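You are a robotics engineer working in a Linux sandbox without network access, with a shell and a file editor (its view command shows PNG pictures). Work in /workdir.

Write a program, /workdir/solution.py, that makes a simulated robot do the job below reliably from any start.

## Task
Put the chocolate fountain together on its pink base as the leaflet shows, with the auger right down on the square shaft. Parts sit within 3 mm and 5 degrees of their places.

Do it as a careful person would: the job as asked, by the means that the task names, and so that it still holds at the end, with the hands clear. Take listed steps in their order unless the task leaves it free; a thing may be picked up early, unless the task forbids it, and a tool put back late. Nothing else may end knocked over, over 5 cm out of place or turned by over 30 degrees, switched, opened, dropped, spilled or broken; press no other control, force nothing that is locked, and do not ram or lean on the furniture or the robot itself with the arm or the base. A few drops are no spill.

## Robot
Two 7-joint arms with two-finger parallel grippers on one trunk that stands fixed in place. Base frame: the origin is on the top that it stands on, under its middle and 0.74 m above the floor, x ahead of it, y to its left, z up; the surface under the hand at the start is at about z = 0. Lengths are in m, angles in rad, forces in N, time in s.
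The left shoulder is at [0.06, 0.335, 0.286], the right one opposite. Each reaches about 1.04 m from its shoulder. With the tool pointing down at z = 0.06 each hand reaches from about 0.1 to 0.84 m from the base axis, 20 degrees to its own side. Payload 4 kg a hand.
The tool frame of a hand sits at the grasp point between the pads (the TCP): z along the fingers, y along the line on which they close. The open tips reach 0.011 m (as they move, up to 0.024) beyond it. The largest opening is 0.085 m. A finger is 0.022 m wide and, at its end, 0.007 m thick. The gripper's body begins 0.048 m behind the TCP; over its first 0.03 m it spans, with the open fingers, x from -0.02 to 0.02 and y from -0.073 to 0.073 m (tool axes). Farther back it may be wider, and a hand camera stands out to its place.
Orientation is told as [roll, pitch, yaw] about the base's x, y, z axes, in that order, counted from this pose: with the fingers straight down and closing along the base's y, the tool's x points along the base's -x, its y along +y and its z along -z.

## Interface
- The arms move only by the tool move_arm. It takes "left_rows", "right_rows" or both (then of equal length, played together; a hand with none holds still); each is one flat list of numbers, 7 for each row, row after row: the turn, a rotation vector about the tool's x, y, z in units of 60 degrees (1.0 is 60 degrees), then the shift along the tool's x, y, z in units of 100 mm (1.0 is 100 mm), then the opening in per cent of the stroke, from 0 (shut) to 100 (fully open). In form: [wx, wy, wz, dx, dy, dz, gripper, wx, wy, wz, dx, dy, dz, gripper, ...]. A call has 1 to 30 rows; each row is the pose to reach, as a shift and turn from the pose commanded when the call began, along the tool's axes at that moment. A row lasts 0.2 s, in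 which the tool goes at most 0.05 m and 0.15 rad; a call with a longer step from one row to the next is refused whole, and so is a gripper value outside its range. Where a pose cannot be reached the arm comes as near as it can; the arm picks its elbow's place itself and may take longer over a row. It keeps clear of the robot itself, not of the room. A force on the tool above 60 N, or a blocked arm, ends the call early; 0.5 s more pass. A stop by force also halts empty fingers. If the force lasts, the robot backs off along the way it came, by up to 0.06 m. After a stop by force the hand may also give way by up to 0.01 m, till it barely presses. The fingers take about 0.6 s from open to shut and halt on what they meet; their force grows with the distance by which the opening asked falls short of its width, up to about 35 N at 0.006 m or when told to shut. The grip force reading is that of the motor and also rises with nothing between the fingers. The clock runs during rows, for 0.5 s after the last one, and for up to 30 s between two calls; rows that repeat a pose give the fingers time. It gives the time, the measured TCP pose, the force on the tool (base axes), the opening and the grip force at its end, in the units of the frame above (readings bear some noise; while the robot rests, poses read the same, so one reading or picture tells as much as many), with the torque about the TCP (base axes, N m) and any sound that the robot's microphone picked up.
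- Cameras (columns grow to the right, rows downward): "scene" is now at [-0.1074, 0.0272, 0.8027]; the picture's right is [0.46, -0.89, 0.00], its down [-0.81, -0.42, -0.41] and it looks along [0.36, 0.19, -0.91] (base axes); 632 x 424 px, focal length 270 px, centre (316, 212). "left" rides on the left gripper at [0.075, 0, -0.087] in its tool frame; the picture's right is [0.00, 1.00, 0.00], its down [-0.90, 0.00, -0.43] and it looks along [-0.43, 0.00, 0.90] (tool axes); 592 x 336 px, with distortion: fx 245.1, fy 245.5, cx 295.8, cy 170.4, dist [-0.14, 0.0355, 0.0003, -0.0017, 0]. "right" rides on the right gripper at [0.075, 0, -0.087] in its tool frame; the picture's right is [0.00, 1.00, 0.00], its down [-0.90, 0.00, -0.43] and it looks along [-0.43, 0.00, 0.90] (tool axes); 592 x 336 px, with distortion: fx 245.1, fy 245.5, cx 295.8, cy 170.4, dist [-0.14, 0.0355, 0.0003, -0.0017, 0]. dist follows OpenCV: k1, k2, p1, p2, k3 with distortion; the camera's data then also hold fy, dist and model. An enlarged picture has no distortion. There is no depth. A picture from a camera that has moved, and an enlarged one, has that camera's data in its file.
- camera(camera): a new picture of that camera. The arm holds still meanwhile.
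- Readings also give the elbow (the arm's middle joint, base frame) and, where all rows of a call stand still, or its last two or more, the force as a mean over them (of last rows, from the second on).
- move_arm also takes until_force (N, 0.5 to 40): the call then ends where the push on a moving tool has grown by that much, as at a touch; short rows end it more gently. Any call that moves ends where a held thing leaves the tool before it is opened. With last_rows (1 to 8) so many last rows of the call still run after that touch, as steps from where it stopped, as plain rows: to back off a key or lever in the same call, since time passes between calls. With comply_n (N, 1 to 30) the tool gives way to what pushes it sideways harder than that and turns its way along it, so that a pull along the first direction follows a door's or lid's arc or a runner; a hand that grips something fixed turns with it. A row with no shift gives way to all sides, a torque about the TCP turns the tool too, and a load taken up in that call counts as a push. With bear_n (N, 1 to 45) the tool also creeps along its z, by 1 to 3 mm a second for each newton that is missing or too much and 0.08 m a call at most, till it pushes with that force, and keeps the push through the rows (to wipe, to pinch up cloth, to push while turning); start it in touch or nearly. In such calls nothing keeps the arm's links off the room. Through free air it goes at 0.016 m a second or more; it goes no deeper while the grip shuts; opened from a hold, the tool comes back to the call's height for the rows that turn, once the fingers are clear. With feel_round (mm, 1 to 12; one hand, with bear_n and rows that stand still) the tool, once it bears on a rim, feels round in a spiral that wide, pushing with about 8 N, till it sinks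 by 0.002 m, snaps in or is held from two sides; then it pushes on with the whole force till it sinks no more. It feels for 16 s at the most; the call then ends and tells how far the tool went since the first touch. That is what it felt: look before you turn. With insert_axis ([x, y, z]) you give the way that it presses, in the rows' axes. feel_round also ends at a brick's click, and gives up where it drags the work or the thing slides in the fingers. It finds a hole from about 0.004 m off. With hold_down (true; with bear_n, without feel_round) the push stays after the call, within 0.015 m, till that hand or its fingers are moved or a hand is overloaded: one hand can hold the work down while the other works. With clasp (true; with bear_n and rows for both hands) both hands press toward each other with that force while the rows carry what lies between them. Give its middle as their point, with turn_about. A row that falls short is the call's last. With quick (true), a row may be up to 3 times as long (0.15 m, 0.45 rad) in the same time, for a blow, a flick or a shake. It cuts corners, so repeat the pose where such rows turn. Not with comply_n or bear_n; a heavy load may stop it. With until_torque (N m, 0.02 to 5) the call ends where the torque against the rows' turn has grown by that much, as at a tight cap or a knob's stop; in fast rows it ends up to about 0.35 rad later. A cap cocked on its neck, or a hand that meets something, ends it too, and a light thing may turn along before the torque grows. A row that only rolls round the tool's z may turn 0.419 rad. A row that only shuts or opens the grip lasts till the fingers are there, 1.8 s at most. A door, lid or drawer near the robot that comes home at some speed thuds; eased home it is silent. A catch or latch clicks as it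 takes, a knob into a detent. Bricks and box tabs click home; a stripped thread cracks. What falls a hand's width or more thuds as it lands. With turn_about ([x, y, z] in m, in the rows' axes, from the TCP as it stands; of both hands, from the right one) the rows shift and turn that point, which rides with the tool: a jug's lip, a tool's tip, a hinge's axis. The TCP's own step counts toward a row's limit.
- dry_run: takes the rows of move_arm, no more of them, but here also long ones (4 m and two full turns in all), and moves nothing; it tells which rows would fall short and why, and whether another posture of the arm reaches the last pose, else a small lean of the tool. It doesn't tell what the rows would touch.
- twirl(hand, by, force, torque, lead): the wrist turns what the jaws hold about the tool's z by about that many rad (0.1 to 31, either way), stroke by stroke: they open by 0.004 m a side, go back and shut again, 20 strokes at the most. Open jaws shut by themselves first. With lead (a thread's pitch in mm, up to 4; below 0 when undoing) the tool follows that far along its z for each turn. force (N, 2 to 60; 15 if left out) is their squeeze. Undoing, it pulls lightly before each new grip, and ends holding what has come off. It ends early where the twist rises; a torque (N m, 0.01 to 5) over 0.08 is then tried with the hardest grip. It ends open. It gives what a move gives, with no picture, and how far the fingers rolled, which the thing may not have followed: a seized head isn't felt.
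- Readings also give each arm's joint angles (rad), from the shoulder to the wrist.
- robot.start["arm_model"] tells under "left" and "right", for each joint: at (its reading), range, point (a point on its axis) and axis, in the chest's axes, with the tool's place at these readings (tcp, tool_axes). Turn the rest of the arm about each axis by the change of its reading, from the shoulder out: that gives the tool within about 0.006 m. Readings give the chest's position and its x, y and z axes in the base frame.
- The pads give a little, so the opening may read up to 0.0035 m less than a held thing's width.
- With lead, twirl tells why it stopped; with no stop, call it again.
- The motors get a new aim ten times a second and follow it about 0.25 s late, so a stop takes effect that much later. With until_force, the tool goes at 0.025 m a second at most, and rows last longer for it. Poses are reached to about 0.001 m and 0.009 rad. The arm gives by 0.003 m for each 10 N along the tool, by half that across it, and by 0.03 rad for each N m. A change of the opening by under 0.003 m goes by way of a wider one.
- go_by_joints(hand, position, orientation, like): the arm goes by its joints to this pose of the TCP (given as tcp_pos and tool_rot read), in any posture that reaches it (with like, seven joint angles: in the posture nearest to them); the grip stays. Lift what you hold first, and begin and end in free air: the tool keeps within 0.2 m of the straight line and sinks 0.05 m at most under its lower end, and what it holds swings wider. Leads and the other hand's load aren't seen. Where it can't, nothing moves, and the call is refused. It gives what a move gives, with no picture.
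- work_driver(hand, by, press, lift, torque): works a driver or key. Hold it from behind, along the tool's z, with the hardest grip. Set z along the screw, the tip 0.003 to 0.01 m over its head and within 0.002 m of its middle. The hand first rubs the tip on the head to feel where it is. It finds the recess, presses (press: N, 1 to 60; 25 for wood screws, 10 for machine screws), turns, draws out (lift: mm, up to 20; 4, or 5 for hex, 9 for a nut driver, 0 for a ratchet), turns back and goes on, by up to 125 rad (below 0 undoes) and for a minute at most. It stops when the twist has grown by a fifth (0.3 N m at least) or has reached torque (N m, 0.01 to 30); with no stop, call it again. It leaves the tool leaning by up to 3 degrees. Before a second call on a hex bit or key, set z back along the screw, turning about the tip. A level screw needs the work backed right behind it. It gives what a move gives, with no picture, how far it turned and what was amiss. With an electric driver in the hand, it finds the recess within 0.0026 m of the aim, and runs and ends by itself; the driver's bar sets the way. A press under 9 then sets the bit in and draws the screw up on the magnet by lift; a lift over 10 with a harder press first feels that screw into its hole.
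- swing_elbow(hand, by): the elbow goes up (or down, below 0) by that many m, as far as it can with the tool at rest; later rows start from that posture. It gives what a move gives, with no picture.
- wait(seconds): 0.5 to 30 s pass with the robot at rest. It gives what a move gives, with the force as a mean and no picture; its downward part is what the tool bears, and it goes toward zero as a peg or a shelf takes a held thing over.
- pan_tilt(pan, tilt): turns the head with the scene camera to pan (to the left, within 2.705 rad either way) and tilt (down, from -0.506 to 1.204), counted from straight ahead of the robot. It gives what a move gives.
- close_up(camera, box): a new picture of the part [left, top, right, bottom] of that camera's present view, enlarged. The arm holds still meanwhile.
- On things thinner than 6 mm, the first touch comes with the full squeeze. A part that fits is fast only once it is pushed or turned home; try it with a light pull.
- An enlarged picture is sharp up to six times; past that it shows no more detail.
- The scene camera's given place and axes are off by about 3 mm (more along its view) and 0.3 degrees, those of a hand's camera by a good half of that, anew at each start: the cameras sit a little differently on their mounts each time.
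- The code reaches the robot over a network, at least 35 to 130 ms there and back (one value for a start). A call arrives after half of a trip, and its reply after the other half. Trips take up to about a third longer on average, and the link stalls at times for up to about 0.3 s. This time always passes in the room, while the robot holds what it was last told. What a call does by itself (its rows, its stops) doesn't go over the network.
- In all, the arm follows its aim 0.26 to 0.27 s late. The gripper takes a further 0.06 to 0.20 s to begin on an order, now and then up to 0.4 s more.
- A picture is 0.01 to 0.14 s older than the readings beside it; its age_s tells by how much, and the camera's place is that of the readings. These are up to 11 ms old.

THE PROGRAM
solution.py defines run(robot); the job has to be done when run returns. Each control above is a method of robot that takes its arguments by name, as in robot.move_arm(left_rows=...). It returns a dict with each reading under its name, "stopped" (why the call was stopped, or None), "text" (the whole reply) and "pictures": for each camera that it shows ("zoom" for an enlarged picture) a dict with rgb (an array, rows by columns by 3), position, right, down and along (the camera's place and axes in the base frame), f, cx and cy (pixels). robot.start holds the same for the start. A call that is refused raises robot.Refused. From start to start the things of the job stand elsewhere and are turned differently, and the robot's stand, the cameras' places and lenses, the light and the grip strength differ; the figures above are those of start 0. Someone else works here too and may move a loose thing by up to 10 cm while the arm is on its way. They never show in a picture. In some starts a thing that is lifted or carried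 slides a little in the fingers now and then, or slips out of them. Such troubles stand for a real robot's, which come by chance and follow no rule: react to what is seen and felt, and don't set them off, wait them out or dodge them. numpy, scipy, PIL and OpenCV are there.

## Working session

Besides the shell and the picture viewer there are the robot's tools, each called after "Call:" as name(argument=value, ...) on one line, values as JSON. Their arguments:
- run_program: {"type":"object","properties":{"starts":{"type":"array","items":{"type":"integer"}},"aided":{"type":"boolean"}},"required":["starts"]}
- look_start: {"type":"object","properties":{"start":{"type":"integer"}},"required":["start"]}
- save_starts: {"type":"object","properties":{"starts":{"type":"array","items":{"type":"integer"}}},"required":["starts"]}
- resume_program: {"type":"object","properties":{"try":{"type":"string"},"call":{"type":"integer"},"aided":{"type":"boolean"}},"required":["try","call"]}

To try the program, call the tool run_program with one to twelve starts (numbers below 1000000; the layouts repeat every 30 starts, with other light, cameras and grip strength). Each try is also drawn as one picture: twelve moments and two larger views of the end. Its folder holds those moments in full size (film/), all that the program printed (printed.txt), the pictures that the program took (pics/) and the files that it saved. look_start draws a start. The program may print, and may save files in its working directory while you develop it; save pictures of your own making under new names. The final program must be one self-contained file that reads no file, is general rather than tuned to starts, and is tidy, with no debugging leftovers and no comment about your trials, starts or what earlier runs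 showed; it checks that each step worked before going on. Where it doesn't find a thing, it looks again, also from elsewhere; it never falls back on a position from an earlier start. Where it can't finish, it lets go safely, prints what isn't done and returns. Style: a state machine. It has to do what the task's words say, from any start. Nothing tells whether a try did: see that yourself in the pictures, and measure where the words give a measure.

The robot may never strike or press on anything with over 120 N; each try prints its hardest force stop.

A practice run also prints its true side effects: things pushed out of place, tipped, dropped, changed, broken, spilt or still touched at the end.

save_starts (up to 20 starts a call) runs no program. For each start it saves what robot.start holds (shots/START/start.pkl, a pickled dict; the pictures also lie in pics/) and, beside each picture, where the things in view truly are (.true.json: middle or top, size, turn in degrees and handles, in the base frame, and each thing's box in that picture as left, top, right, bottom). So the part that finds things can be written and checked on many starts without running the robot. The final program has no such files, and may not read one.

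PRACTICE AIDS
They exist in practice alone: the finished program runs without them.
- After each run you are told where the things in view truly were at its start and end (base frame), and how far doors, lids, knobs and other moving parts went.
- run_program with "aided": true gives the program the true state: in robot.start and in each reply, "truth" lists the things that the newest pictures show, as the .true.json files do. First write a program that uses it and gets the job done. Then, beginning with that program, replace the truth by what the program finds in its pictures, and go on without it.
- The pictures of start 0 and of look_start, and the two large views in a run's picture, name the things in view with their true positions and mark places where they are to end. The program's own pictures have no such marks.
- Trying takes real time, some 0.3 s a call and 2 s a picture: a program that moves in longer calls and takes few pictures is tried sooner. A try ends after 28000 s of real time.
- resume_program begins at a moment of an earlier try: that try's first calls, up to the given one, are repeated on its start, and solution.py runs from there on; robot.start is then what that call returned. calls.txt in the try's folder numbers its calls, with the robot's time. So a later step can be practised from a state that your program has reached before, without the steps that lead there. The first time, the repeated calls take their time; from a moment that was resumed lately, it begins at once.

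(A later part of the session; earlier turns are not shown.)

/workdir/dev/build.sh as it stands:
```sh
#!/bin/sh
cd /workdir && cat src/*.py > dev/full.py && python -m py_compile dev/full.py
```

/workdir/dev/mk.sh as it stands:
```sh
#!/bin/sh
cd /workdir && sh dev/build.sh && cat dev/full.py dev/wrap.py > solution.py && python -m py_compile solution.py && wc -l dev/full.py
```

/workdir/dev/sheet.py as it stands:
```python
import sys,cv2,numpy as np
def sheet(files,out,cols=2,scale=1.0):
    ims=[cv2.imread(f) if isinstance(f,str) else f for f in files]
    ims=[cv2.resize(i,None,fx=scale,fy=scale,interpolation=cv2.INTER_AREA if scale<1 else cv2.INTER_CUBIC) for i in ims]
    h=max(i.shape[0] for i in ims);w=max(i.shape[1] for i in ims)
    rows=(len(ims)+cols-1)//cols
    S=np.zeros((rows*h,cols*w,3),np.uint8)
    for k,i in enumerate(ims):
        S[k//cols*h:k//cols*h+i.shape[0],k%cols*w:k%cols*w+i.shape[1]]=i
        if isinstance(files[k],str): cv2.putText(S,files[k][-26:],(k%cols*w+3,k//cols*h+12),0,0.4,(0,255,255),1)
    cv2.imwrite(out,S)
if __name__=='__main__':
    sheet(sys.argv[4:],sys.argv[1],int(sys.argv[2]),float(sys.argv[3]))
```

```bash
cd /workdir && cat src/f_plan.py src/g_find.py
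```

```text
# ---------------------------------------------------------------- planning

HOVER = 0.09
OVER = 0.014
TWIST = 100 * DEG
REST = np.array([0, -0.3, 0, 0.85, 0, 0.95, 0])
LIFTS = np.array([0.03, 0.06, 0.1, 0.15, 0.2, 0.3])


def spread_for(step):
    return min(STROKE, step.width * MM + 0.03)


def righting(pose):
    return unit(np.cross(pose[:3, 2], UP)) * lean_of(pose)


def stood_up(pose):
    return frame(pose[:3, 3], turn(righting(pose)) @ pose[:3, :3])


def on_stack(pose, target):
    return apart(pose, target) < 0.04 and pose[2, 3] > 0.04


@dataclass
class Plan:
    """Which hand fetches a part, how it grasps it, and its posture where it hovers before that."""
    hand: str
    grasp: np.ndarray
    joints: np.ndarray
    cost: float


class Planner:
    """Chooses postures and paths by trying many at random."""

    def __init__(self, rig, room):
        self.rig, self.room = rig, room
        self.random = np.random.default_rng(1)

    def postures(self, hand, tools):
        """A posture for each tool pose, from a random start, and whether it reaches the pose with room to spare."""
        arm = self.rig.arms[hand]
        seeds = self.random.normal((0, 0.5, 0, 1.6, 0, 0.9, 0), (0.5, 0.3, 0.6, 0.3, 0.9, 0.9, 1.4), (len(tools), 7))
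        way = tools[:, :3, 3] - arm.foot
        seeds[:, 0] += np.arctan2(way[:, 1], way[:, 0]) * arm.axes[0, 2]
        joints, left = arm.solve(np.clip(seeds, arm.low + 0.3, arm.high - 0.3), tools, 22)
        return joints, (left < 0.002) & (arm.freedom(joints) > 0.1)

    def from_robot(self, hand, points, rested):
        """From both arms' columns and from the other arm, as it stands or at rest."""
        tool, joints, _ = self.rig.arms[other(hand)].forward(REST if rested else self.rig.joints(other(hand)))
        corners = [joints[1], joints[3], joints[5], tool[:3, 3]]
        limbs = list(zip(corners, corners[1:], (0.065, 0.065, 0.1)))
        limbs += [(arm.foot, arm.foot + 0.3 * UP, 0.06) for arm in self.rig.arms.values()]
        return np.min([from_line(points, start, end) - radius for start, end, radius in limbs], 0)

    def clearance(self, hand, joints, opening, near=(), gone=(), rested=False):
        """The arm's least gap from room and robot, and that from the table and from the parts it works on."""
        centres, radii = self.rig.arms[hand].balls(joints, opening)
        gaps = self.room.distance(centres, near + gone)
        upper = len(radii) - LINK_BALLS // 2
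        gaps[..., :upper] = np.minimum(gaps[..., :upper], self.from_robot(hand, centres[..., :upper, :], rested))
        palm = slice(PAD_BALLS, -LINK_BALLS - 2)
        folded = np.linalg.norm(centres[..., palm, None, :] - centres[..., None, upper:, :], axis=-1).min(-1)
        gaps[..., palm] = np.minimum(gaps[..., palm], folded - radii[-1])
        close = np.minimum(centres[..., 2] - self.room.floor(), self.room.from_parts(centres, near)) - radii
        return (gaps - radii).min(-1), close[..., PAD_BALLS if near else 0:upper].min(-1)

    def gap(self, hand, joints):
        return np.minimum(*self.clearance(hand, joints, self.rig.opening(hand)))

    def route(self, hand, goal):
        """Postures between which the empty arm can go straight in its joints, from where it is to the goal."""
        arm, ends = self.rig.arms[hand], np.array([self.rig.joints(hand), goal])
        raised = [arm.solve(ends, shifted(arm.forward(ends)[0], rise * UP), 8)[0] for rise in (0.06, 0.15, 0.28)]
        weights = self.random.dirichlet((1, 1, 0.7), 40)
        between = weights @ np.vstack([ends, REST]) + self.random.normal(0, 0.25, (40, 7))
        nodes = np.vstack([ends] + raised + [between])
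        nodes = nodes[(np.arange(len(nodes)) < 2) | ((arm.freedom(nodes) > 0.05) & (self.gap(hand, nodes) > 0.01))]
        lengths = np.linalg.norm((nodes[:, None] - nodes) * (1, 1, 0.7, 0.8, 0.4, 0.5, 0.2), axis=-1) + 0.1
        start_gap, goal_gap = self.gap(hand, ends) - 0.003

        @lru_cache(None)
        def gaps(one, two):
            share = np.linspace(0, 1, int(lengths[one, two] / 0.03) + 2)[:, None]
            return self.gap(hand, nodes[one] + share * (nodes[two] - nodes[one]))

        def free(one, two, margin):
            gone = np.linspace(0, lengths[one, two], len(gaps(one, two)))
            needed = np.minimum(start_gap + 0.1 * gone if one == 0 else margin, goal_gap + 0.1 * gone[::-1] if two == 1 else margin)
            return (gaps(one, two) >= np.minimum(needed, margin)).all()

        for margin in (0.045, 0.025, 0.01):
            costs = lengths.copy()
            for _ in range(70):
                before = shortest_path(costs, indices=0, return_predecessors=True)[1]
                if before[1] < 0:
                    break
                path = [1]
                while path[0] != 0:
                    path.insert(0, before[path[0]])
                blocked = next((leg for leg in zip(path, path[1:]) if not free(*leg, margin)), None)
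                if blocked is None:
                    return nodes[path]
                costs[blocked] = 0
        return None

    def views(self, hand, point, ranges, slants=(0, 40), count=400):
        """Free postures whose camera sees a point from these ranges and slants; their cameras' poses and costs."""
        draw = self.random.uniform
        tilt = draw(-10, 50, count) * DEG
        axes = about_z(draw(-np.pi, np.pi, count)) @ turn(np.multiply.outer(tilt, (0, 1, 0))) @ FINGERS_DOWN
        sight = unit(np.stack([draw(-0.4, 0.4, count), draw(-0.35, -0.05, count), np.ones(count)], -1))
        eyes = frame(axes=axes) @ self.rig.lenses[hand]
        way = (eyes[:, :3, :3] @ sight[..., None])[..., 0]
        eyes[:, :3, 3] = point - way * draw(*ranges, (count, 1))
        slant = np.arccos(-way[:, 2]) / DEG
        eyes = eyes[(slant > slants[0]) & (slant < slants[1])]
        arm, tools = self.rig.arms[hand], eyes @ np.linalg.inv(self.rig.lenses[hand])
        here = self.rig.joints(hand)
        near, left = arm.solve(np.tile(here, (len(tools), 1)), tools, 22)
        joints, fine = self.postures(hand, tools)
        joints, eyes = np.vstack([near, joints]), np.vstack([eyes, eyes])
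        fine = np.append((left < 0.002) & (arm.freedom(near) > 0.1), fine)
        joints, eyes = joints[fine], eyes[fine]
        costs = 3 * dread(self.gap(hand, joints) - 0.015, 0.04) + dread(arm.freedom(joints), 0.4)
        costs += 0.3 * np.linalg.norm((joints - here) * (1, 1, 1, 1, 0.7, 0.7, 0.3), axis=1)
        fine = np.isfinite(costs)
        return joints[fine], eyes[fine], costs[fine]

    def flights(self, hand, step, start, axis, sweeps, lifts):
        """Paths of a part's pose: lifted, set upright, then carried round the shoulder to above the axis."""
        part, foot = step.part, self.rig.arms[hand].foot
        lean, middle = lean_of(start), part.middle(start)
        ends = np.array([middle[:2], axis[:2, 3]]) - foot[:2]
        radii, angles = np.hypot(*ends.T), np.arctan2(ends[:, 1], ends[:, 0])
        share = np.linspace(0, 1, 19)
        places = foot + polar(np.interp(share, (0, 1), radii), np.interp(share, (0, 1), angles), 0)
        near = np.linalg.norm(places[:, :2] - axis[:2, 3], axis=1) - part.radius - BASIN.radius
        entry = step.entry * MM + OVER
        lifts = np.maximum(lifts, carry(start, part.skin)[:, 2].min() + 0.02 if near[0] > 0 else 0)[:, None]
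        feet = lifts + np.maximum(entry - lifts, 0) * np.clip(1 - (near - 0.01) / 0.1, 0, 1)
        leans = np.linspace(0, 1, 2 + int(lean / 0.2))
        standing = turn(np.multiply.outer(leans, righting(start))) @ start[:3, :3]
        halves = abs(standing[:, 2, 2]) * part.height / 2 + np.sin(lean * (1 - leans)) * part.radius
        rises = middle[2] + np.multiply.outer(feet[:, 0] + halves[0] - middle[2], (0, 0.1, 0.3, 0.6))
        legs = [frame(places[0] + rises[..., None] * UP, start[:3, :3]),
                frame(places[0] + (feet[:, :1] + halves)[..., None] * UP, standing),
                frame(places + (feet + part.height / 2)[..., None] * UP, about_z(np.outer(sweeps, share)) @ standing[-1])[:, 1:]]
        return np.concatenate(legs, 1) @ upright(0, 0, -part.height / 2)

    def sweeps(self, hand, start, target, count):
        """Random turns about the vertical for the way to the target."""
        foot = self.rig.arms[hand].foot
        one, two = (np.arctan2(*(pose[:3, 3] - foot)[1::-1]) for pose in (start, target))
        return (two - one) * self.random.uniform(0, 1, count) + self.random.normal(0, 0.9, count)

    def deliveries(self, hand, step, joints, grasp, start, target, stack):
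        """Draws a way for each posture and grasp. Gives the part's flights, and what each costs up to the hand's retreat."""
        arm, part = self.rig.arms[hand], step.part
        flights = self.flights(hand, step, start, target, self.sweeps(hand, start, target, len(joints)),
                               self.random.choice(LIFTS, len(joints), p=(0.25, 0.25, 0.15, 0.15, 0.1, 0.1)))
        last = flights[:, -1:]
        drops = np.multiply.outer(step.seat * MM - last[:, 0, 2, 3], np.linspace(0.2, 1, 5))
        down = shifted(last, drops[..., None] * UP)
        twists = down[:, -1:] @ upright(0, 0, 0, TWIST * np.sin(np.linspace(0, np.pi, 17 * (part is AUGER))))
        tools = np.concatenate([flights, down, twists], 1) @ grasp[:, None]
        postures, fine = arm.track(joints, np.concatenate([tools, backed(tools[:, -1:], np.array([0.5, 1]) * HOVER)], 1))
        strides = np.diff(postures, axis=1) * (1, 1, 1, 1, 1, 1, 0.4)
        rough = (arm.strain(postures) + 0.12 * np.linalg.norm(strides, axis=-1).sum(1)
                 + 3 * np.maximum(abs(strides).max((1, 2)) - 0.3, 0) + 3 * flights[:, 4, 2, 3])
        rough[~fine] = np.inf
        costs = np.full(len(joints), np.inf)
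        best = np.argsort(rough)[:np.isfinite(rough).sum()]
        for batch in (best[first:first + 40] for first in range(0, len(best), 40)):
            if costs.min() < rough[batch[0]] + 0.3:
                break
            far, close = self.clearance(hand, postures[batch], step.width * MM + 0.008, stack, (part,), True)
            skin = carry(flights[batch, 4:], part.skin)
            load = np.minimum(self.room.distance(skin, stack + (part,)), self.from_robot(hand, skin, True))
            costs[batch] = (rough[batch] + 4 * dread(far.min(1) - 0.003, 0.03) + dread(close.min(1), 0.008)
                            + 4 * dread(load.min((1, 2)) - 0.008, 0.03)
                            + dread(self.room.from_parts(skin, stack).min((1, 2)) - 0.006, 0.006))
        return flights, costs

    def delivery(self, hand, step, grasp, target, stack):
        """The best flight for the part that the hand holds, or None."""
        joints, start = self.rig.joints(hand), self.rig.tool(hand) @ np.linalg.inv(grasp)
        flights, costs = self.deliveries(hand, step, np.tile(joints, (150, 1)), np.tile(grasp, (150, 1, 1)), start, target, stack)
        return flights[costs.argmin()] if np.isfinite(costs.min()) else None

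    def fetch(self, hand, step, target, stack, count):
        """The best way that this hand has of grasping the part such that it can also put it on."""
        arm, part, start = self.rig.arms[hand], step.part, self.room.poses[step.part]
        least, best, most = np.array(step.tilts) * DEG
        tilts = np.where(self.random.random(count) < 0.3, best, self.random.uniform(least, most, count))
        yaws = self.random.uniform(-np.pi, np.pi, count)
        grasp = grasps(step, yaws - wrap(yaws, part.period) if part is BASIN else yaws, tilts)
        balls = hand_balls(spread_for(step))
        centres = carry(start @ grasp, balls[:, :3])
        free = (np.minimum(self.room.distance(centres, (part,)), centres[..., 2]) > balls[:, 3]).all(1)
        grasp, tilts = grasp[free], tilts[free]
        joints, fine = self.postures(hand, start @ grasp)
        grasp, tilts = grasp[fine], tilts[fine]
        postures, fine = arm.track(joints[fine], backed((start @ grasp)[:, None], np.linspace(0, HOVER, 4)))
        far, close = self.clearance(hand, postures, spread_for(step), (part,) + (stack if on_stack(start, target) else ()), (), True)
        costs = (4 * dread(far.min(1) - 0.003, 0.03) + dread(close.min(1), 0.008) + 1.2 * abs(tilts - best)
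                 + arm.strain(postures))
        costs[~fine] = np.inf
        if not np.isfinite(costs).any():
            return Plan(hand, None, None, np.inf)
        odds = np.exp(costs.min() - costs)
        drawn = self.random.choice(len(costs), count // 2, p=odds / odds.sum())
        totals = costs[drawn] + self.deliveries(hand, step, postures[drawn, 0], grasp[drawn], start, target, stack)[1]
        choice = drawn[totals.argmin()]
        return Plan(hand, grasp[choice], postures[choice, -1], totals.min())


# ---------------------------------------------------------------- finding things

def grid(low, high, step):
    """Points on the table top between two corners."""
    x, y = np.meshgrid(*(np.arange(start, end + 1e-9, step) for start, end in zip(low, high)))
    return np.stack([x.ravel(), y.ravel(), np.zeros(x.size)], -1)


def find_table(picture):
    """The table's two ends and its far edge."""
    places = grid((0.0, -1.0), (0.9, 1.0), 0.01)
    green = places[(picture.table_at(places) > 0.5) & picture.shows(places)]
    if len(green) < 1500:
        return None
    ys, along = np.unique(green[:, 1].round(2), return_counts=True)
    xs, across = np.unique(green[:, 0].round(2), return_counts=True)
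    return (ys[along > 12].min(), ys[along > 12].max()), xs[across > 20].max()


def find_leaflet(picture, room):
    """The pose of the leaflet's stand, from the outline of its board and of its floor plate."""
    front, top, back = room.LEAFLET[:3] * (0, 1, 1)
    side, share = np.array([0.21, 0, 0]), np.linspace(0.06, 0.94, 7)[:, None]
    points, ways, outward = [], [], []
    for end in (top, back):
        rise = unit(end - front)
        for start, stop, out in ((front - side, front + side, -rise), (end - side, end + side, rise),
                                 (front - side, end - side, -unit(side)), (front + side, end + side, unit(side))):
            points += list(start + share * (stop - start))
            ways += [unit(stop - start)] * len(share)
            outward += [out] * len(share)
    points, ways, outward = map(np.array, (points, ways, outward))

    def ranked(poses, width):
        contrast = picture.table_at(carry(poses, points + width * outward)) - picture.table_at(carry(poses, points - width * outward))
        edges = Edges(picture, 1, 0.5 + width / 0.008).agreement(*picture.trace(poses, points, ways))
        scores = (contrast + edges).mean(-1)
        return poses[np.argsort(-scores)], scores.max()

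    places = grid((0.05, room.ends[0] + 0.1), (room.far, room.ends[1] - 0.1), 0.015)
    places = places[picture.table_at(places) < 0.5]
    poses = upright(places[:, :1], places[:, 1:2], 0, np.arange(0, 360, 5) * DEG).reshape(-1, 4, 4)
    poses = poses[picture.table_at(carry(poses, grid((-0.18, -0.07), (0.18, 0.07), 0.07))).mean(-1) < 0.15]
    if not len(poses):
        return None
    ticks = np.linspace(-1, 1, 7)
    nudges = upright(*(v.ravel() for v in np.meshgrid(ticks * 0.01, ticks * 0.01, 0, ticks * 3 * DEG)))
    poses, score = ranked((ranked(poses, 0.016)[0][:12, None] @ nudges).reshape(-1, 4, 4), 0.006)
    return poses[0] if score > 0.4 else None


@lru_cache(None)
def template(part, slant, distance):
    """A part's edges for an eye on the x side, and points just inside and just outside its outline."""
    eye = polar(distance * np.sin(slant), 0, distance * np.cos(slant) + part.height / 2)
    points, ways, ribbed = part.edges(eye, 2.5 * MM)
    outward = polar(1, np.linspace(0, 2 * np.pi, 16, endpoint=False), 0) @ turn((0, slant, 0)).T
    rim = points[(outward @ points.T).argmax(1)]
    rim, outward = np.vstack([rim, (rim + np.roll(rim, 1, 0)) / 2]), np.vstack([outward, outward])
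    kept = np.flatnonzero(~ribbed | (part in (AUGER, STABILISER)))
    kept = kept[np.linspace(0, len(kept) - 1, min(len(kept), 90)).astype(int)]
    inner = rim - 0.005 * outward
    if part in (AUGER, STABILISER):
        inner = polar(0.004, np.arange(12) * 2.4, np.linspace(0.1, 0.8, 12) * part.height)
    return points[kept], ways[kept], inner, rim + 0.005 * outward


def spot(picture, part, places, hidden):
    """How well the part, standing upright at each place, would explain the picture."""
    edges = Edges(picture, picture.grain(places.mean(0)) / (1.5 * MM), 0.8)
    brightness = picture.tones.mean(-1)
    core = polar(0.3 * part.radius, np.arange(5) * 2.4, np.linspace(0.2, 0.9, 5) * part.height)
    sights = picture.eye - places - UP * part.height / 2
    slants = np.round(np.arccos(unit(sights)[:, 2]) / 0.08) * 0.08
    distance = 2 ** np.round(np.log2(np.linalg.norm(sights, axis=1).mean()))
    scores = np.zeros(len(places))
    likely = (picture.table_at(places[:, None] + core).mean(1) < 0.85) & picture.shows(places + UP * part.height / 2, 8)
    likely[likely] = ~hidden(places[likely] + UP * part.height * 0.6, picture.eye)
    for slant in np.unique(slants[likely]):
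        chosen = np.flatnonzero(likely & (slants == slant))
        points, ways, inner, outer = template(part, slant, distance)
        poses = frame(places[chosen], about_z(np.arctan2(sights[chosen, 1], sights[chosen, 0])))
        inner, outer = (np.moveaxis(picture.project(carry(poses, v)), -1, 0) for v in (inner, outer))
        agreement = edges.agreement(*picture.trace(poses, points, ways)).mean(1)
        if part is STABILISER:
            agreement += np.clip(lookup(brightness, *outer).mean(1) - lookup(brightness, *inner).mean(1), 0, 0.6)
        if part is BASE:
            agreement *= np.clip(-lookup(picture.hue, *inner).mean(1) / 0.2 - 0.7, 0, 1)
        filled, alone = 1 - lookup(picture.green, *inner).mean(1), lookup(picture.green, *outer).mean(1)
        scores[chosen] = (agreement + 0.3 * filled) * (0.4 + 0.6 * alone)
    return scores


def peaks(places, scores, count, least):
    scores, found = scores.copy(), []
    while len(found) < count and scores.max() > least:
        found.append((scores.max(), places[scores.argmax()]))
        scores[np.linalg.norm(places - found[-1][1], axis=1) < 0.025] = 0
    return found
```

```bash
cd /workdir && cat src/h_eyes.py src/i_job.py
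```

```text
class Eyes:
    """Finds the parts, measures them, and learns how the cameras sit on their mounts."""

    def __init__(self, rig, room):
        self.rig, self.room = rig, room

    def blocker(self, but=()):
        """A test of what the robot and the known things hide from an eye."""
        balls = [arm.balls(self.rig.joints(hand), self.rig.opening(hand)) for hand, arm in self.rig.arms.items()]
        balls += [(arm.foot + np.outer((0.03, 0.1, 0.17, 0.24), UP), np.full(4, 0.058)) for arm in self.rig.arms.values()]
        centres, radii = map(np.concatenate, zip(*balls))
        return lambda points, eye: self.room.hides(points, eye, but) | behind_balls(points, eye, centres, 0.85 * radii)

    def in_sight(self, camera, part, pose):
        """The share of a part that nothing hides from a camera."""
        view, points = self.rig.view(camera), carry(pose, part.skin)
        return (view.shows(points) & ~self.blocker((part,))(points, view.eye)).mean()

    def sees(self, view, places):
        """At which places on the table a part would be in full view."""
        points = (places[:, None] + polar(0.025, np.arange(4) * np.pi / 2, 0.015)).reshape(-1, 3)
        return (view.shows(points) & ~self.blocker()(points, view.eye)).reshape(-1, 4).all(1)

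    def fitter(self, camera, part, pose, reach):
        """Takes an enlarged picture of all that lies within reach of a part's pose."""
        points = carry(pose, part.skin)[:, None] + reach * np.vstack([np.eye(3), -np.eye(3)])
        return Fitter(self.rig.zoom(camera, points.reshape(-1, 3)), part, pose, self.blocker((part,)))

    def standing(self, camera, part, pose, reach):
        fit = self.fitter(camera, part, pose, reach).standing(pose, reach)
        return fit if fit.sound() else None

    def free_places(self, low, high, step):
        places = grid(np.maximum(low, (0.0, self.room.ends[0])), np.minimum(high, (self.room.far, self.room.ends[1])), step)
        return places[self.room.distance(places + 0.01 * UP) > 0.012]

    def scan(self, camera, tiles, parts):
        """Looks for parts at the places of some tiles, the likeliest first, and enters those that it finds."""
        hidden, guesses = self.blocker(), []
        for places in filter(len, tiles):
            picture = self.rig.zoom(camera, np.vstack([places, places + AUGER.height * UP]))
            for part in parts:
                guesses += [(score, part, place) for score, place in peaks(places, spot(picture, part, places, hidden), 3, 0.3)]
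        for _, part, place in sorted(guesses, key=lambda guess: -guess[0]):
            core = place + UP * np.linspace(0.2, 0.8, 4)[:, None] * part.height
            if (part in self.room.poses or self.room.from_parts(core, self.room.poses).min() < part.radius - 0.01
                    or self.blocker()(core, self.rig.view(camera).eye).all()):
                continue
            fit = self.standing(camera, part, frame(place), 0.015 if part is STABILISER else 0.006)
            if fit:
                self.room.poses[part] = fit.pose

    def scan_table(self, parts):
        cuts = np.linspace(*self.room.ends, 4)
        self.scan("scene", [self.free_places((0, low), (1, high), 0.003) for low, high in zip(cuts, cuts[1:])], parts)

    def gone(self, parts):
        """Those of some parts that the head camera no longer sees in their places."""
        poses = self.room.poses
        parts = [part for part in parts if self.in_sight("scene", part, poses[part]) > 0.7]
        if not parts:
            return []
        picture = self.rig.zoom("scene", np.vstack([carry(poses[part], 1.3 * part.skin) for part in parts]))
        nearby = grid((-0.008, -0.008), (0.008, 0.008), 0.002)
        doubted = [part for part in parts
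                   if spot(picture, part, poses[part][:3, 3] + nearby, self.blocker((part,))).max() < 0.4]
        return [part for part in doubted if self.fitter("scene", part, poses[part], 0.01).standing(poses[part], 0.01).match < 0.25]

    def move(self, stack, start, end):
        """Enters that the stack has gone over the table as one of its parts did."""
        spin = about_z(wrap(yaw_of(end) - yaw_of(start), np.pi / 2))
        change = frame((end[:3, 3] - spin @ start[:3, 3]) * (1, 1, 0), spin)
        self.room.poses.update({part: change @ self.room.poses[part] for part in stack})

    def stack(self, stack):
        """Where the head camera sees the stack's widest part, at its place or within a hand's length of it."""
        part, poses = stack[:2][-1], self.room.poses
        start = poses[part]
        fit = self.standing("scene", part, start, 0.008)
        if fit:
            return fit.pose
        places = start[:3, 3] + grid((-0.13, -0.13), (0.13, 0.13), 0.003)
        picture = self.rig.zoom("scene", np.vstack([places + polar(part.radius, angle, 0.02) for angle in range(6)]))
        for _, place in peaks(places, spot(picture, part, places, self.blocker(stack)), 3, 0.15):
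            self.move(stack, start, frame(place, start[:3, :3]))
            fit = self.standing("scene", part, poses[part], 0.006)
            self.move(stack, poses[part], start)
            if fit:
                return fit.pose
        return None

    def held(self, hand, part, grasp):
        """The part's fit in the fingers, where it may have slid, or swung about the line on which they close."""
        pose = self.rig.tool(hand) @ np.linalg.inv(grasp)
        fitter = self.fitter(hand, part, pose, 0.015)
        return fitter.standing(pose, 0.002)

    def shift_scene(self, by):
        """Corrects the head camera's place, and with it the places of the things that it has found."""
        self.rig.mounts["scene"][:3] += by @ self.rig.view("scene").given[:3, :3]
        self.room.poses.update({part: shifted(pose, by) for part, pose in self.room.poses.items()})

    def calibrate(self, camera, fits):
        """Finds the mount that makes all fits of one standing part agree. Gives its pose and the worst misfit."""
        start = frame(fits[0].pose[:3, 3] * (1, 1, 0), fits[0].pose[:3, :3])

        def misses(guess):
            for fit in fits:
                fit.picture.set_mount(guess[:6])
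                pose = frame(start[:3, 3] + np.append(guess[6:], 0), fit.pose[:3, :3])
                yield fit.misses(pose) * fit.picture.grain(pose[:3, 3])

        def residuals(guess):
            return np.concatenate([miss / (0.07 * MM * np.sqrt(len(miss))) for miss in misses(guess)]
                                  + [guess[:6] / np.repeat((0.002, 0.003), 3)])

        best = least_squares(residuals, np.zeros(8), x_scale=MM, max_nfev=8).x
        self.rig.mounts[camera] = best[:6]
        return shifted(start, np.append(best[6:], 0)), max(np.sqrt((miss ** 2).mean()) for miss in misses(best))


# ---------------------------------------------------------------- the job

ASIDES = np.vstack([np.zeros((2, 3))] + [polar(radius, np.arange(count) * 2 * np.pi / count, 0)
                                         for radius, count in ((0.0013, 6), (0.0026, 10))])


class Job:
    """The state machine. A state is a method that does its share of the work and returns the next state."""

    def __init__(self, robot):
        self.rig, self.room = Rig(robot), Room()
        self.planner, self.eyes = Planner(self.rig, self.room), Eyes(self.rig, self.room)
        self.done = self.attempts = 0
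        self.calibrated = set()
        self.hand = self.grasp = self.plan = self.gauged_by = None

    @property
    def step(self):
        return STEPS[self.done]

    @property
    def stack(self):
        return PARTS[:self.done + 1]

    @property
    def missing(self):
        return [part for part in PARTS if part not in self.room.poses]

    @property
    def anchor(self):
        """The part of the stack on which the next one is centred."""
        return {BASIN: BASE, AUGER: BASIN, TOWER: BASIN, STABILISER: CROWN}.get(self.step.part, TOWER)

    def target(self):
        return upright(*self.room.poses[self.anchor][:2, 3], self.step.seat * MM)

    def load(self):
        """The pose of the part in the hand."""
        return self.rig.tool(self.hand) @ np.linalg.inv(self.grasp)

    def go(self, hand, joints):
        self.gauged_by = None
        for _ in range(2):
            route = self.planner.route(hand, joints)
            if route is not None and all(self.rig.swing(hand, posture) for posture in route[1:]):
                return True
        return False

    def park(self, hand):
        if abs(self.rig.joints(hand) - REST).max() > 0.1 and not self.go(hand, REST):
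            raise GiveUp(f"the {hand} arm finds no way to its rest")

    def look_at(self, hand, part, ranges, earlier=()):
        """Brings a hand's camera to where it sees a part, turned well away from earlier views."""
        self.park(other(hand))
        pose = self.room.poses[part]
        joints, eyes, costs = self.planner.views(hand, pose[:3, 3] + UP * part.height * 0.7, ranges)
        if earlier:
            costs -= 3 * np.min([abs(wrap(np.arctan2(*eyes[:, 1::-1, 0].T) - np.arctan2(*eye[1::-1, 0]))) for eye in earlier], 0)
        others = [thing for thing in self.room.poses if apart(self.room.poses[thing], pose) < 0.02]
        best = [index for index in np.argsort(costs)[:40]
                if self.room.hides(carry(pose, part.skin), eyes[index, :3, 3], others).mean() < 0.15]
        return any(self.go(hand, joints[index]) for index in best[:3])

    def lose(self, *parts):
        for part in parts:
            del self.room.poses[part]
        return self.find

    def follow_stack(self):
        """Enters how far the head camera has seen the stack go since it last looked. Tells whether it saw it."""
        part, seen = self.stack[:2][-1], self.eyes.stack(self.stack)
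        if seen is None:
            return False
        if apart(self.room.poses[part], seen) > 0.004:
            self.eyes.move(self.stack, self.room.poses[part], seen)
        return True

    # ------------------------------------------------------------ states

    def survey(self):
        """Parks the arms out of the head camera's way, and finds the table and the leaflet."""
        self.room.ends, self.room.far = (-0.4, 0.4), 0.7
        for hand in HANDS:
            tool = self.rig.tool(hand)
            self.rig.follow(hand, [shifted(tool, UP * max(0.36 - tool[2, 3], 0))], 0.04)
            span = self.rig.arms[hand].balls(self.rig.joints(hand), STROKE)[0][:, 1]
            self.room.ends = min(self.room.ends[0], span.min() - 0.06), max(self.room.ends[1], span.max() + 0.06)
        for hand in HANDS:
            self.park(hand)
        picture = self.rig.turn_head(0, 1.1)
        self.room.ends, self.room.far = find_table(picture)
        self.room.leaflet = find_leaflet(picture, self.room)
        return self.find

    def find(self):
        """Finds the missing parts: by the head camera, then by the hands' cameras where that does not see."""
        for hand in HANDS:
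            self.park(hand)
        self.eyes.scan_table(self.missing)
        places = self.eyes.free_places((0, -1), (1, 1), 0.02)
        unseen = places[~self.eyes.sees(self.rig.view("scene"), places)]
        for _ in range(14):
            if not self.missing:
                return self.prepare
            unseen = unseen if len(unseen) > 3 else places
            centre = unseen[(np.linalg.norm(unseen[:, None] - unseen, axis=-1) < 0.12).sum(1).argmax()]
            near = np.linalg.norm(unseen - centre, axis=1) < 0.2
            hand = HANDS[int(centre[1] < 0)]
            self.park(other(hand))
            joints, eyes, costs = self.planner.views(hand, centre, (0.33, 0.5), (0, 50))
            best = np.argsort(costs)[:25]
            shares = [np.mean(~self.room.hides(unseen[near], eyes[index, :3, 3])) for index in best]
            if any(self.go(hand, joints[index]) for index in best[np.argsort(costs[best] - 5 * np.array(shares))][:3]):
                self.eyes.scan(hand, [self.eyes.free_places(centre[:2] - 0.2, centre[:2] + 0.2, 0.003)], self.missing)
                near &= self.eyes.sees(self.rig.view(hand), unseen)
            unseen = unseen[~near & (np.linalg.norm(unseen - centre, axis=1) > 0.03)]
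        raise GiveUp("not found: " + ", ".join(part.name for part in self.missing))

    def calibrate(self):
        """Looks at the base from all round, to learn how the hands' cameras sit."""
        hand, fits = next(hand for hand in HANDS if hand not in self.calibrated), []
        for ranges in ((0.22, 0.28), (0.14, 0.18)) * 2:
            if self.look_at(hand, BASE, ranges, [fit.picture.pose for fit in fits]):
                fits.append(self.eyes.standing(hand, BASE, self.room.poses[BASE], 0.012))
                if not fits[-1]:
                    return self.lose(BASE)
        if len(fits) > 2:
            pose, misfit = self.eyes.calibrate(hand, fits)
            if misfit < 0.5 * MM:
                if not self.calibrated:
                    self.eyes.shift_scene((pose - self.room.poses[BASE])[:3, 3])
                self.room.poses[BASE] = pose
                self.calibrated.add(hand)
                self.gauged_by = hand
        return self.prepare

    def prepare(self):
        """Chooses hand and grasp for the next part."""
        if self.done == len(STEPS):
            return self.finish
        if len(self.calibrated) < len(HANDS):
            return self.calibrate
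        gone = self.eyes.gone(PARTS[self.done + bool(self.done):])
        if gone:
            return self.lose(*gone)
        self.attempts += 1
        if self.attempts > 5:
            raise GiveUp(f"the {self.step.part.name} would not go on")
        plans = [self.planner.fetch(hand, self.step, self.target(), self.stack, 700) for hand in HANDS]
        self.plan = min(plans, key=lambda plan: plan.cost + 0.5 * (plan.hand != self.gauged_by))
        if np.isinf(self.plan.cost):
            return self.prepare
        self.hand = self.plan.hand
        return self.gauge

    def gauge(self):
        """Measures the stack with the hand that is to put the next part on."""
        if self.gauged_by != self.hand:
            self.look_at(self.hand, self.anchor, (0.14, 0.22))
        fit = self.eyes.standing(self.hand, self.anchor, self.room.poses[self.anchor], 0.005)
        if not fit:
            self.park(self.hand)
            self.follow_stack()
            return self.prepare
        self.room.poses[self.anchor] = fit.pose
        return self.approach

    def approach(self):
        """Brings the open fingers round the part, looking at it on the way."""
        part, hand, self.grasp = self.step.part, self.hand, self.plan.grasp
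        self.park(other(hand))
        self.rig.grip(hand, spread_for(self.step))
        if not self.go(hand, self.plan.joints):
            return self.prepare
        for distance in (0.035, 0.0):
            before = self.room.poses[part]
            fit = self.eyes.standing(hand, part, before, 0.012 if distance else 0.003)
            if not fit:
                self.rig.follow(hand, [backed(before @ self.grasp, HOVER)])
                return self.lose(part)
            spin = yaw_of(before) - yaw_of(fit.pose)
            self.grasp = upright(0, 0, 0, spin - wrap(spin, part.period) if part is BASIN else spin) @ self.grasp
            self.room.poses[part] = fit.pose
            tool = fit.pose @ self.grasp
            if distance:
                self.rig.follow(hand, [backed(tool, HOVER - 0.01)])
            if not self.rig.follow(hand, [backed(tool, distance)], 0.005, until_force=4):
                self.rig.follow(hand, [backed(tool, HOVER)])
                return self.prepare
        return self.take

    def take(self):
        """Shuts the fingers, and checks by their opening that they hold the part."""
        seen = np.linalg.inv(self.rig.tool(self.hand)) @ self.room.poses[self.step.part]
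        self.grasp = np.linalg.inv(shifted(seen, (0, -local(np.linalg.inv(seen), UP * self.step.fingertip * MM)[0, 1], 0)))
        self.rig.grip(self.hand, 0)
        if abs(self.rig.opening(self.hand) - self.step.width * MM) > 0.005:
            return self.let_go
        return self.bring

    def bring(self):
        """Carries the part to above the stack."""
        flight = self.planner.delivery(self.hand, self.step, self.grasp, self.target(), self.stack)
        if flight is None or not self.rig.follow(self.hand, flight @ self.grasp, 0.02):
            raise GiveUp("carry")
        return self.align

    def align(self):
        """Measures how the part sits in the fingers, and sets it upright over the stack."""
        self.follow_stack()
        fit = self.eyes.held(self.hand, self.step.part, self.grasp)
        if fit.sound():
            self.grasp = np.linalg.inv(fit.pose) @ self.rig.tool(self.hand)
        if lean_of(self.load()) > 0.8 * DEG:
            self.rig.follow(self.hand, [stood_up(self.load()) @ self.grasp], 0.01)
        self.lower(self.step.entry * MM + OVER / 2, np.zeros(3))
        return self.insert

    def lower(self, height, aside, force=4):
        """Brings the part's foot to a height on the stack's axis, or as far as a first touch."""
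        for _ in range(8):
            way = self.target()[:3, 3] + aside - self.load()[:3, 3]
            way[2] = height - self.load()[2, 3]
            if not self.rig.shift(self.hand, np.maximum(way, (-1, -1, -0.036)), 0.0012, until_force=force):
                return False
            if way[2] > -0.036:
                break
        return True

    def twist(self, angle):
        """Turns the auger under a light push till its socket drops on the shaft."""
        start = self.load()
        for _ in range(2):
            poses = self.load() @ upright(0, 0, 0, np.linspace(0, angle / 2, 26)[1:]) @ self.grasp
            down = self.rig.tool(self.hand)[2, :3] * -1
            if not self.rig.play(self.hand, poses, bear_n=7, insert_axis=down.tolist(), until_torque=0.12):
                self.rig.follow(self.hand, [self.load() @ upright(0, 0, 0, -np.sign(angle) * 7 * DEG) @ self.grasp])
                break
            if self.load()[2, 3] < start[2, 3] - 0.006:
                break

    def insert(self):
        """Lowers the part by touch. Where it catches, it is lifted a little and tried a little aside."""
        seat, home = self.step.seat * MM, yaw_of(self.load())
        for aside in ASIDES:
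            self.lower(seat - 0.006, aside)
            if self.step.part is AUGER and self.load()[2, 3] > seat + 0.005:
                self.twist(TWIST if abs(wrap(yaw_of(self.load()) - home)) < TWIST / 2 else -TWIST)
                self.lower(seat - 0.006, aside, 6)
            if self.load()[2, 3] < seat + 0.005:
                break
            self.rig.shift(self.hand, 0.004 * UP, 0.004)
        else:
            raise GiveUp("jam")
        self.room.poses[self.step.part] = self.load()
        return self.release

    def release(self):
        self.rig.grip(self.hand, self.rig.opening(self.hand) + 0.016)
        self.rig.follow(self.hand, [backed(self.rig.tool(self.hand), HOVER)], 0.012)
        return self.verify

    def verify(self):
        part = self.step.part
        pose = stood_up(self.room.poses[part])
        pose[2, 3] = self.step.seat * MM
        fit = self.eyes.standing(self.hand, part, pose, 0.003)
        self.room.poses[part] = fit.pose if fit else pose
        self.done, self.attempts, self.gauged_by = self.done + 1, 0, self.hand
        return self.prepare

    def let_go(self):
        self.rig.grip(self.hand, spread_for(self.step))
        self.rig.follow(self.hand, [backed(self.rig.tool(self.hand), HOVER)], 0.012)
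        return self.prepare

    def finish(self):
        for hand in HANDS:
            self.park(hand)
        print("The fountain is together.")


def run(robot):
    job = Job(robot)
    state = job.survey
    try:
        while state:
            state = state()
    except GiveUp as reason:
        print("Not done:", reason)
```

```bash
cd /workdir && cat dev/wrap.py dev/vlib.py dev/show.py dev/ed.py; ls runs dev
```

```text
# ================= development wrapper
import pickle,time,traceback
np.set_printoptions(precision=2,suppress=True,linewidth=200)
_NAMES={'fountain base':BASE,'fountain basin':BASIN,'fountain auger':AUGER,'fountain tower':TOWER,'large fountain tier':LARGE,'middle fountain tier':MIDDLE,'small fountain tier':SMALL,'fountain crown':CROWN,'auger stabiliser':STABILISER}
_L=open('log.txt','w'); _T={}; _PICS=[]; _S=dict(calls=0,pics=0,job=None,state='',t0=time.process_time(),last=None)
def log(*a): print(*a,file=_L,flush=True)
def _p(T): return f"{T[:3,3]*1000} y{yaw_of(T)/DEG:.0f} l{lean_of(T)/DEG:.1f}"
def _tr(part):
    t=_T.get(part); return '' if t is None else f"T{[round(v*1000) for v in t['centre']]} z{t['foot_top_z'][0]*1000:.0f} y{t['yaw']:.0f} l{t['tilt']}"
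_call=Rig.call
def _c(s,control,**k):
    _S['calls']+=1
    try: r=_call(s,control,**k)
    except Exception as e: log('   REFUSED',control,str(e)[:200]); raise
    if r.get('pictures'): _S['pics']+=1; _S['last']=r['pictures'].get('zoom') or list(r['pictures'].values())[0]
    for t in r.get('truth') or []:
        if t['name'] in _NAMES:
            p=_NAMES[t['name']]; o=_T.get(p); j=_S['job']
            if o and np.linalg.norm(np.subtract(o['centre'],t['centre']))>.003 and (p is not STEPS[min(j.done,7)].part or _S['state'] in('approach','prepare','gauge','find','calibrate')): log('   !! MOVED',p.name,o['centre'],'->',t['centre'],t['tilt'])
            _T[p]=t
    if control in('move_arm','go_by_joints') and (r['stopped'] or VERBOSE and _S['state'] in VERBOSE or 'short' in r['text'] or 'sound' in r['text'] or 'thud' in r['text']):
        h=k.get('hand') or ('left' if 'left_rows' in k else 'right'); j=_S['job']
        extra=[l for l in r['text'].split('\n') if not l.startswith(('left','right','time','chest','head'))]
        log(f"   #{_S['calls']} {control} {h} t{r['time']:.0f} F{s.force(h)} M{np.array(r[h+'_torque'])} o{s.opening(h)*1000:.1f}",_p(j.load()) if j.grasp is not None and h==j.hand else '',str(extra).replace("the force on the tool changed by as much as was asked; the commanded pose now lies on the row's line, as far along as the tool got",'TOUCH')[:260] if extra else '')
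    return r
Rig.call=_c
_reach=Rig.reaches
def _r(s,*a): _S['calls']+=1; o=_reach(s,*a); log('   reaches',o); return o
Rig.reaches=_r
_pi=Picture.__init__
def _pk(s,d,m): _pi(s,d,m); s.data=d; s.m=np.array(m)
Picture.__init__=_pk
def _keep(tag,part,fit,**more):
    d=fit.picture.data; j=_S['job']
    _PICS.append(dict(tag=tag,state=_S['state'],call=_S['calls'],part=part.name,pose=fit.pose,match=fit.match,mount=fit.picture.m,truth=_T.get(part),jpg=cv2.imencode('.png',d['rgb'])[1],data={k:v for k,v in d.items() if k!='rgb'},now={k:v for k,v in j.rig.now.items() if k not in('pictures','truth','text')},room={p.name:T for p,T in j.room.poses.items()},leaflet=j.room.leaflet,**more))
_ft=Eyes.fitter
def _f(s,camera,part,pose,reach):
    f=_ft(s,camera,part,pose,reach); _S['fitter']=(camera,part,pose); return f
Eyes.fitter=_f
def _hook(name):
    fn=getattr(Eyes,name)
    def w(s,*a,**k):
        fits=[]; rf=Fitter.refine
        def spy(f,*b,**c): fits.append((f.part,rf(f,*b,**c))); return fits[-1][1]
        Fitter.refine=spy
        try: o=fn(s,*a,**k)
        finally: Fitter.refine=rf
        if fits:
            part,f=fits[-1][0],(o if isinstance(o,Fit) else max((x[1] for x in fits),key=lambda x:x.match))
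            _keep(name,part,f,camera=a[0],args=[x for x in a if isinstance(x,(np.ndarray,float))])
            log(f"   [{len(_PICS)-1}] {name} {a[0]} {part.name} {'' if o is not None else 'NONE '}m{f.match:.2f} c{f.cover:.2f} r{f.rib_match:.2f} dz{f.rise*1000:.1f}",_p(o if isinstance(o,np.ndarray) else f.pose),_tr(part))
        return o
    setattr(Eyes,name,w)
for _n in ('standing','held','shaft','seated','lying'):
    if hasattr(Eyes,_n): _hook(_n)
_cal=Eyes.calibrate
def _cl(s,camera,fits):
    o=_cal(s,camera,fits); log('   cal',camera,len(fits),s.rig.mounts[camera]*1000,_p(o[0]),f'misfit {o[1]*1000:.2f}'); return o
Eyes.calibrate=_cl
VERBOSE=('insert','take')
def _state(name):
    fn=getattr(Job,name)
    def w(s,*a):
        _S['job']=s; _S['state']=name; part=STEPS[min(s.done,7)].part
        log(f"#{_S['calls']} t{s.rig.now['time']:.0f} cpu{time.process_time()-_S['t0']:.0f} {name} {part.name} {s.hand}")
        _SN[_S['calls']]=(name,_dump(s))
        o=fn(s,*a)
        if name=='prepare' and s.plan is not None and s.plan.grasp is not None and o.__name__ not in('finish','find','calibrate'): log(f"   plan {s.plan.hand} cost {s.plan.cost:.2f} tilt {180-lean_of(s.plan.grasp)/DEG:.0f}")
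        if name=='bring': log('   nominal',_p(s.load()),'mid',s.step.part.middle(s.load())*1000)
        if name=='bring' and SNAP: s.rig.picture(s.hand)
        return o
    w.__name__=name; setattr(Job,name,w)
SNAP=False; _SN={}
import io
class _P(pickle.Pickler):
    def persistent_id(s,o): return o.name if isinstance(o,Part) else None
def _dump(j):
    b=io.BytesIO(); _P(b).dump(dict(job={k:(v.__dict__ if isinstance(v,Plan) else v) for k,v in j.__dict__.items() if k not in('rig','room','planner','eyes')},room=j.room.__dict__,grips=j.rig.grips,mounts=j.rig.mounts,scene={k:v for k,v in j.rig.wholes['scene'].items() if k!='rgb'})); return b.getvalue()
_src=[n for n in Job.__dict__]
for _n in _src[_src.index('survey'):]:
    if callable(getattr(Job,_n)) and not _n.startswith('_') and _n not in('lower','twist'): _state(_n)
_run=run
def run(robot):
    try: _run(robot)
    except Exception: log(traceback.format_exc()); print('CRASH',traceback.format_exc()[-300:])
    log('END',_S['calls'],'calls',_S['pics'],'pics cpu',time.process_time()-_S['t0'])
    pickle.dump(dict(pics=_PICS,snaps=_SN,start={k:v for k,v in robot.start.items()}),open('log.pkl','wb'))
import sys,pickle,time,json,glob
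sys.path.insert(0,'/workdir/dev')
from full import *
from sheet import sheet
np.set_printoptions(precision=3,suppress=True,linewidth=170)
NAMES={'fountain base':BASE,'fountain basin':BASIN,'fountain auger':AUGER,'fountain tower':TOWER,'large fountain tier':LARGE,'middle fountain tier':MIDDLE,'small fountain tier':SMALL,'fountain crown':CROWN,'auger stabiliser':STABILISER}
def nothing(p,e): return np.zeros(len(p),bool)
def tpose(t): return upright(t['centre'][0],t['centre'][1],0,t['yaw']*DEG)
def draw(pic,part,pose,S=2,size=None,step=1.5*MM,fit=None,dots=True,gamma=1):
    pts,ways,rib=part.edges(carry(np.linalg.inv(pose),pic.eye[None])[0],step)
    px=pic.project(carry(pose,pts))
    lo=px.min(0)-8; hi=px.max(0)+8
    if size: S=size/(hi-lo).max()
    M=np.array([[S,0,-lo[0]*S],[0,S,-lo[1]*S]])
    im=cv2.warpAffine(np.ascontiguousarray(pic.rgb[:,:,::-1]),M,tuple(((hi-lo)*S).astype(int).tolist()),flags=cv2.INTER_CUBIC)
    if gamma!=1: im=(255*(im/255.)**(1/gamma)).astype(np.uint8)
    if dots:
        for p,r in zip((px-lo)*S,rib): cv2.circle(im,tuple((p*16).astype(int).tolist()),10,(0,255,255) if r else (0,0,255),-1,cv2.LINE_AA,4)
    return im
def label(im,s,y=12):
    cv2.putText(im,s,(3,y),0,.42,(0,0,0),3); cv2.putText(im,s,(3,y),0,.42,(255,255,255),1); return im
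_init=Picture.__init__
def _keep(s,d,m): _init(s,d,m); s.rgb=d['rgb']
Picture.__init__=_keep
def layout(s):
    T={}
    for c in ('left','right','scene'):
        for t in json.load(open(f'/workdir/shots/{s}/pics/000_{c}.true.json'))['things']:
            if t['centre'][0]<.8: T[t['name']]=t
    return T
def emulate(L,box):
    W=L['whole']; l,t,r,b=box; k=632/(r-l); H=round((b-t)*k); out=np.zeros((H,632,3),np.uint8)
    for T in L['tiles']:
        m=T['f']/W['f']; s=k/m; rgb=T['rgb']
        if s<.9: rgb=cv2.GaussianBlur(rgb,(0,0),.55/s)
        ox=(W['cx']-l)*k-T['cx']*s+(s-1)/2; oy=(W['cy']-t)*k-T['cy']*s+(s-1)/2
        M=np.array([[s,0,ox],[0,s,oy]]); im=cv2.warpAffine(rgb,M,(632,H),borderMode=cv2.BORDER_REPLICATE)
        mask=cv2.warpAffine(np.ones(rgb.shape[:2],np.uint8)*255,M,(632,H))>60; out[mask]=im[mask]
    return dict(W,rgb=out,f=W['f']*k,cx=(W['cx']-l)*k,cy=(W['cy']-t)*k)
class Replay:
    def __init__(s,L): s.L=L; s.start=dict(L['now'],arm_model=L['start']['arm_model'],pictures=dict(L['start']['pictures'],scene=L['whole'])); s.n=0
    def close_up(s,camera,box): s.n+=1; return {'pictures':{'zoom':emulate(s.L,box)}}
    def camera(s,camera): return {'pictures':{'scene':s.L['whole']}}
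BYNAME={p.name:p for p in PARTS}
def loadlog(d):
    L=pickle.load(open(d if d.endswith('pkl') else glob.glob(f'/workdir/runs/{d}/log.pkl')[0],'rb')); return L
def pic_of(e):
    return Picture(dict(e['data'],rgb=cv2.imdecode(e['jpg'],1)),e['mount'])
class Still:
    def __init__(s,L,e): s.start=dict(L['start'],**e['now']); s.e=e
    def close_up(s,camera,box): return {'pictures':{'zoom':dict(s.e['data'],rgb=cv2.imdecode(s.e['jpg'],1))}}
def eyes_of(L,e):
    r=Still(L,e); now=r.start; r.start=L['start']; rig=Rig(r); rig.now.update(now); rig.mounts[e['camera']]=e['mount']
    room=Room(); room.leaflet=e['leaflet']; room.poses={BYNAME[n]:T for n,T in e['room'].items()}; return Eyes(rig,room)
def show(L,ks,size=400,out='/workdir/pics/a.png',cols=3,dots=True):
    ims=[]
    for k in ks:
        e=L['pics'][k]; ims.append(label(draw(pic_of(e),BYNAME[e['part']],e['pose'],size=size,gamma=1.3,dots=dots),f"{k} {e['tag']} {e['part']} {e['match']:.2f}"))
    sheet(ims,out,cols)
from vlib import *
L=loadlog(sys.argv[1]); show(L,[int(v) for v in sys.argv[4:]],int(sys.argv[2]),cols=int(sys.argv[3]))
def sub(p,*pairs):
    p='/workdir/src/'+p; s=open(p).read()
    for a,b in pairs:
        assert s.count(a)==1,(p,a,s.count(a)); s=s.replace(a,b)
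    open(p,'w').write(s)
def cut(p,a,b,new=''):
    p='/workdir/src/'+p; s=open(p).read(); i=s.index(a); j=s.index(b,i) if b else len(s); open(p,'w').write(s[:i]+new+s[j:])
dev:
__pycache__
build.sh
cal.pkl
e1.py
e2.py
e3.py
e4.py
e5.py
e6.py
e7.py
e8.py
ed.py
full.py
k1.py
k2.py
k3.py
m1.py
m2.py
m3.py
m4.py
meas.py
mk.sh
p1.py
p2.py
sheet.py
show.py
src_v1
t1.py
t10.py
t11.py
t12.py
t13.py
t14.py
t15.py
t16.py
t17.py
t2.py
t3.py
t4.py
t5.py
t6.py
t7.py
t8.py
t9.py
v1.py
vlib.py
wrap.py
xlib.py

runs:
002_start0
003_start0
004_start0
005_start0
005_start11
006_start6
006_start9
007_start6
008_start0
009_start0
010_start17
010_start7
011_start17
011_start7
012_start0
012_start11
013_start0
013_start11
013_start32
013_start35
013_start39
013_start4
013_start63
013_start66
013_start70
013_start8
014_start39
015_start39
016_start39
017_start39
018_start39
019_start39
```

```bash
cd /workdir && sh dev/mk.sh
```

```text
1544 dev/full.py
```

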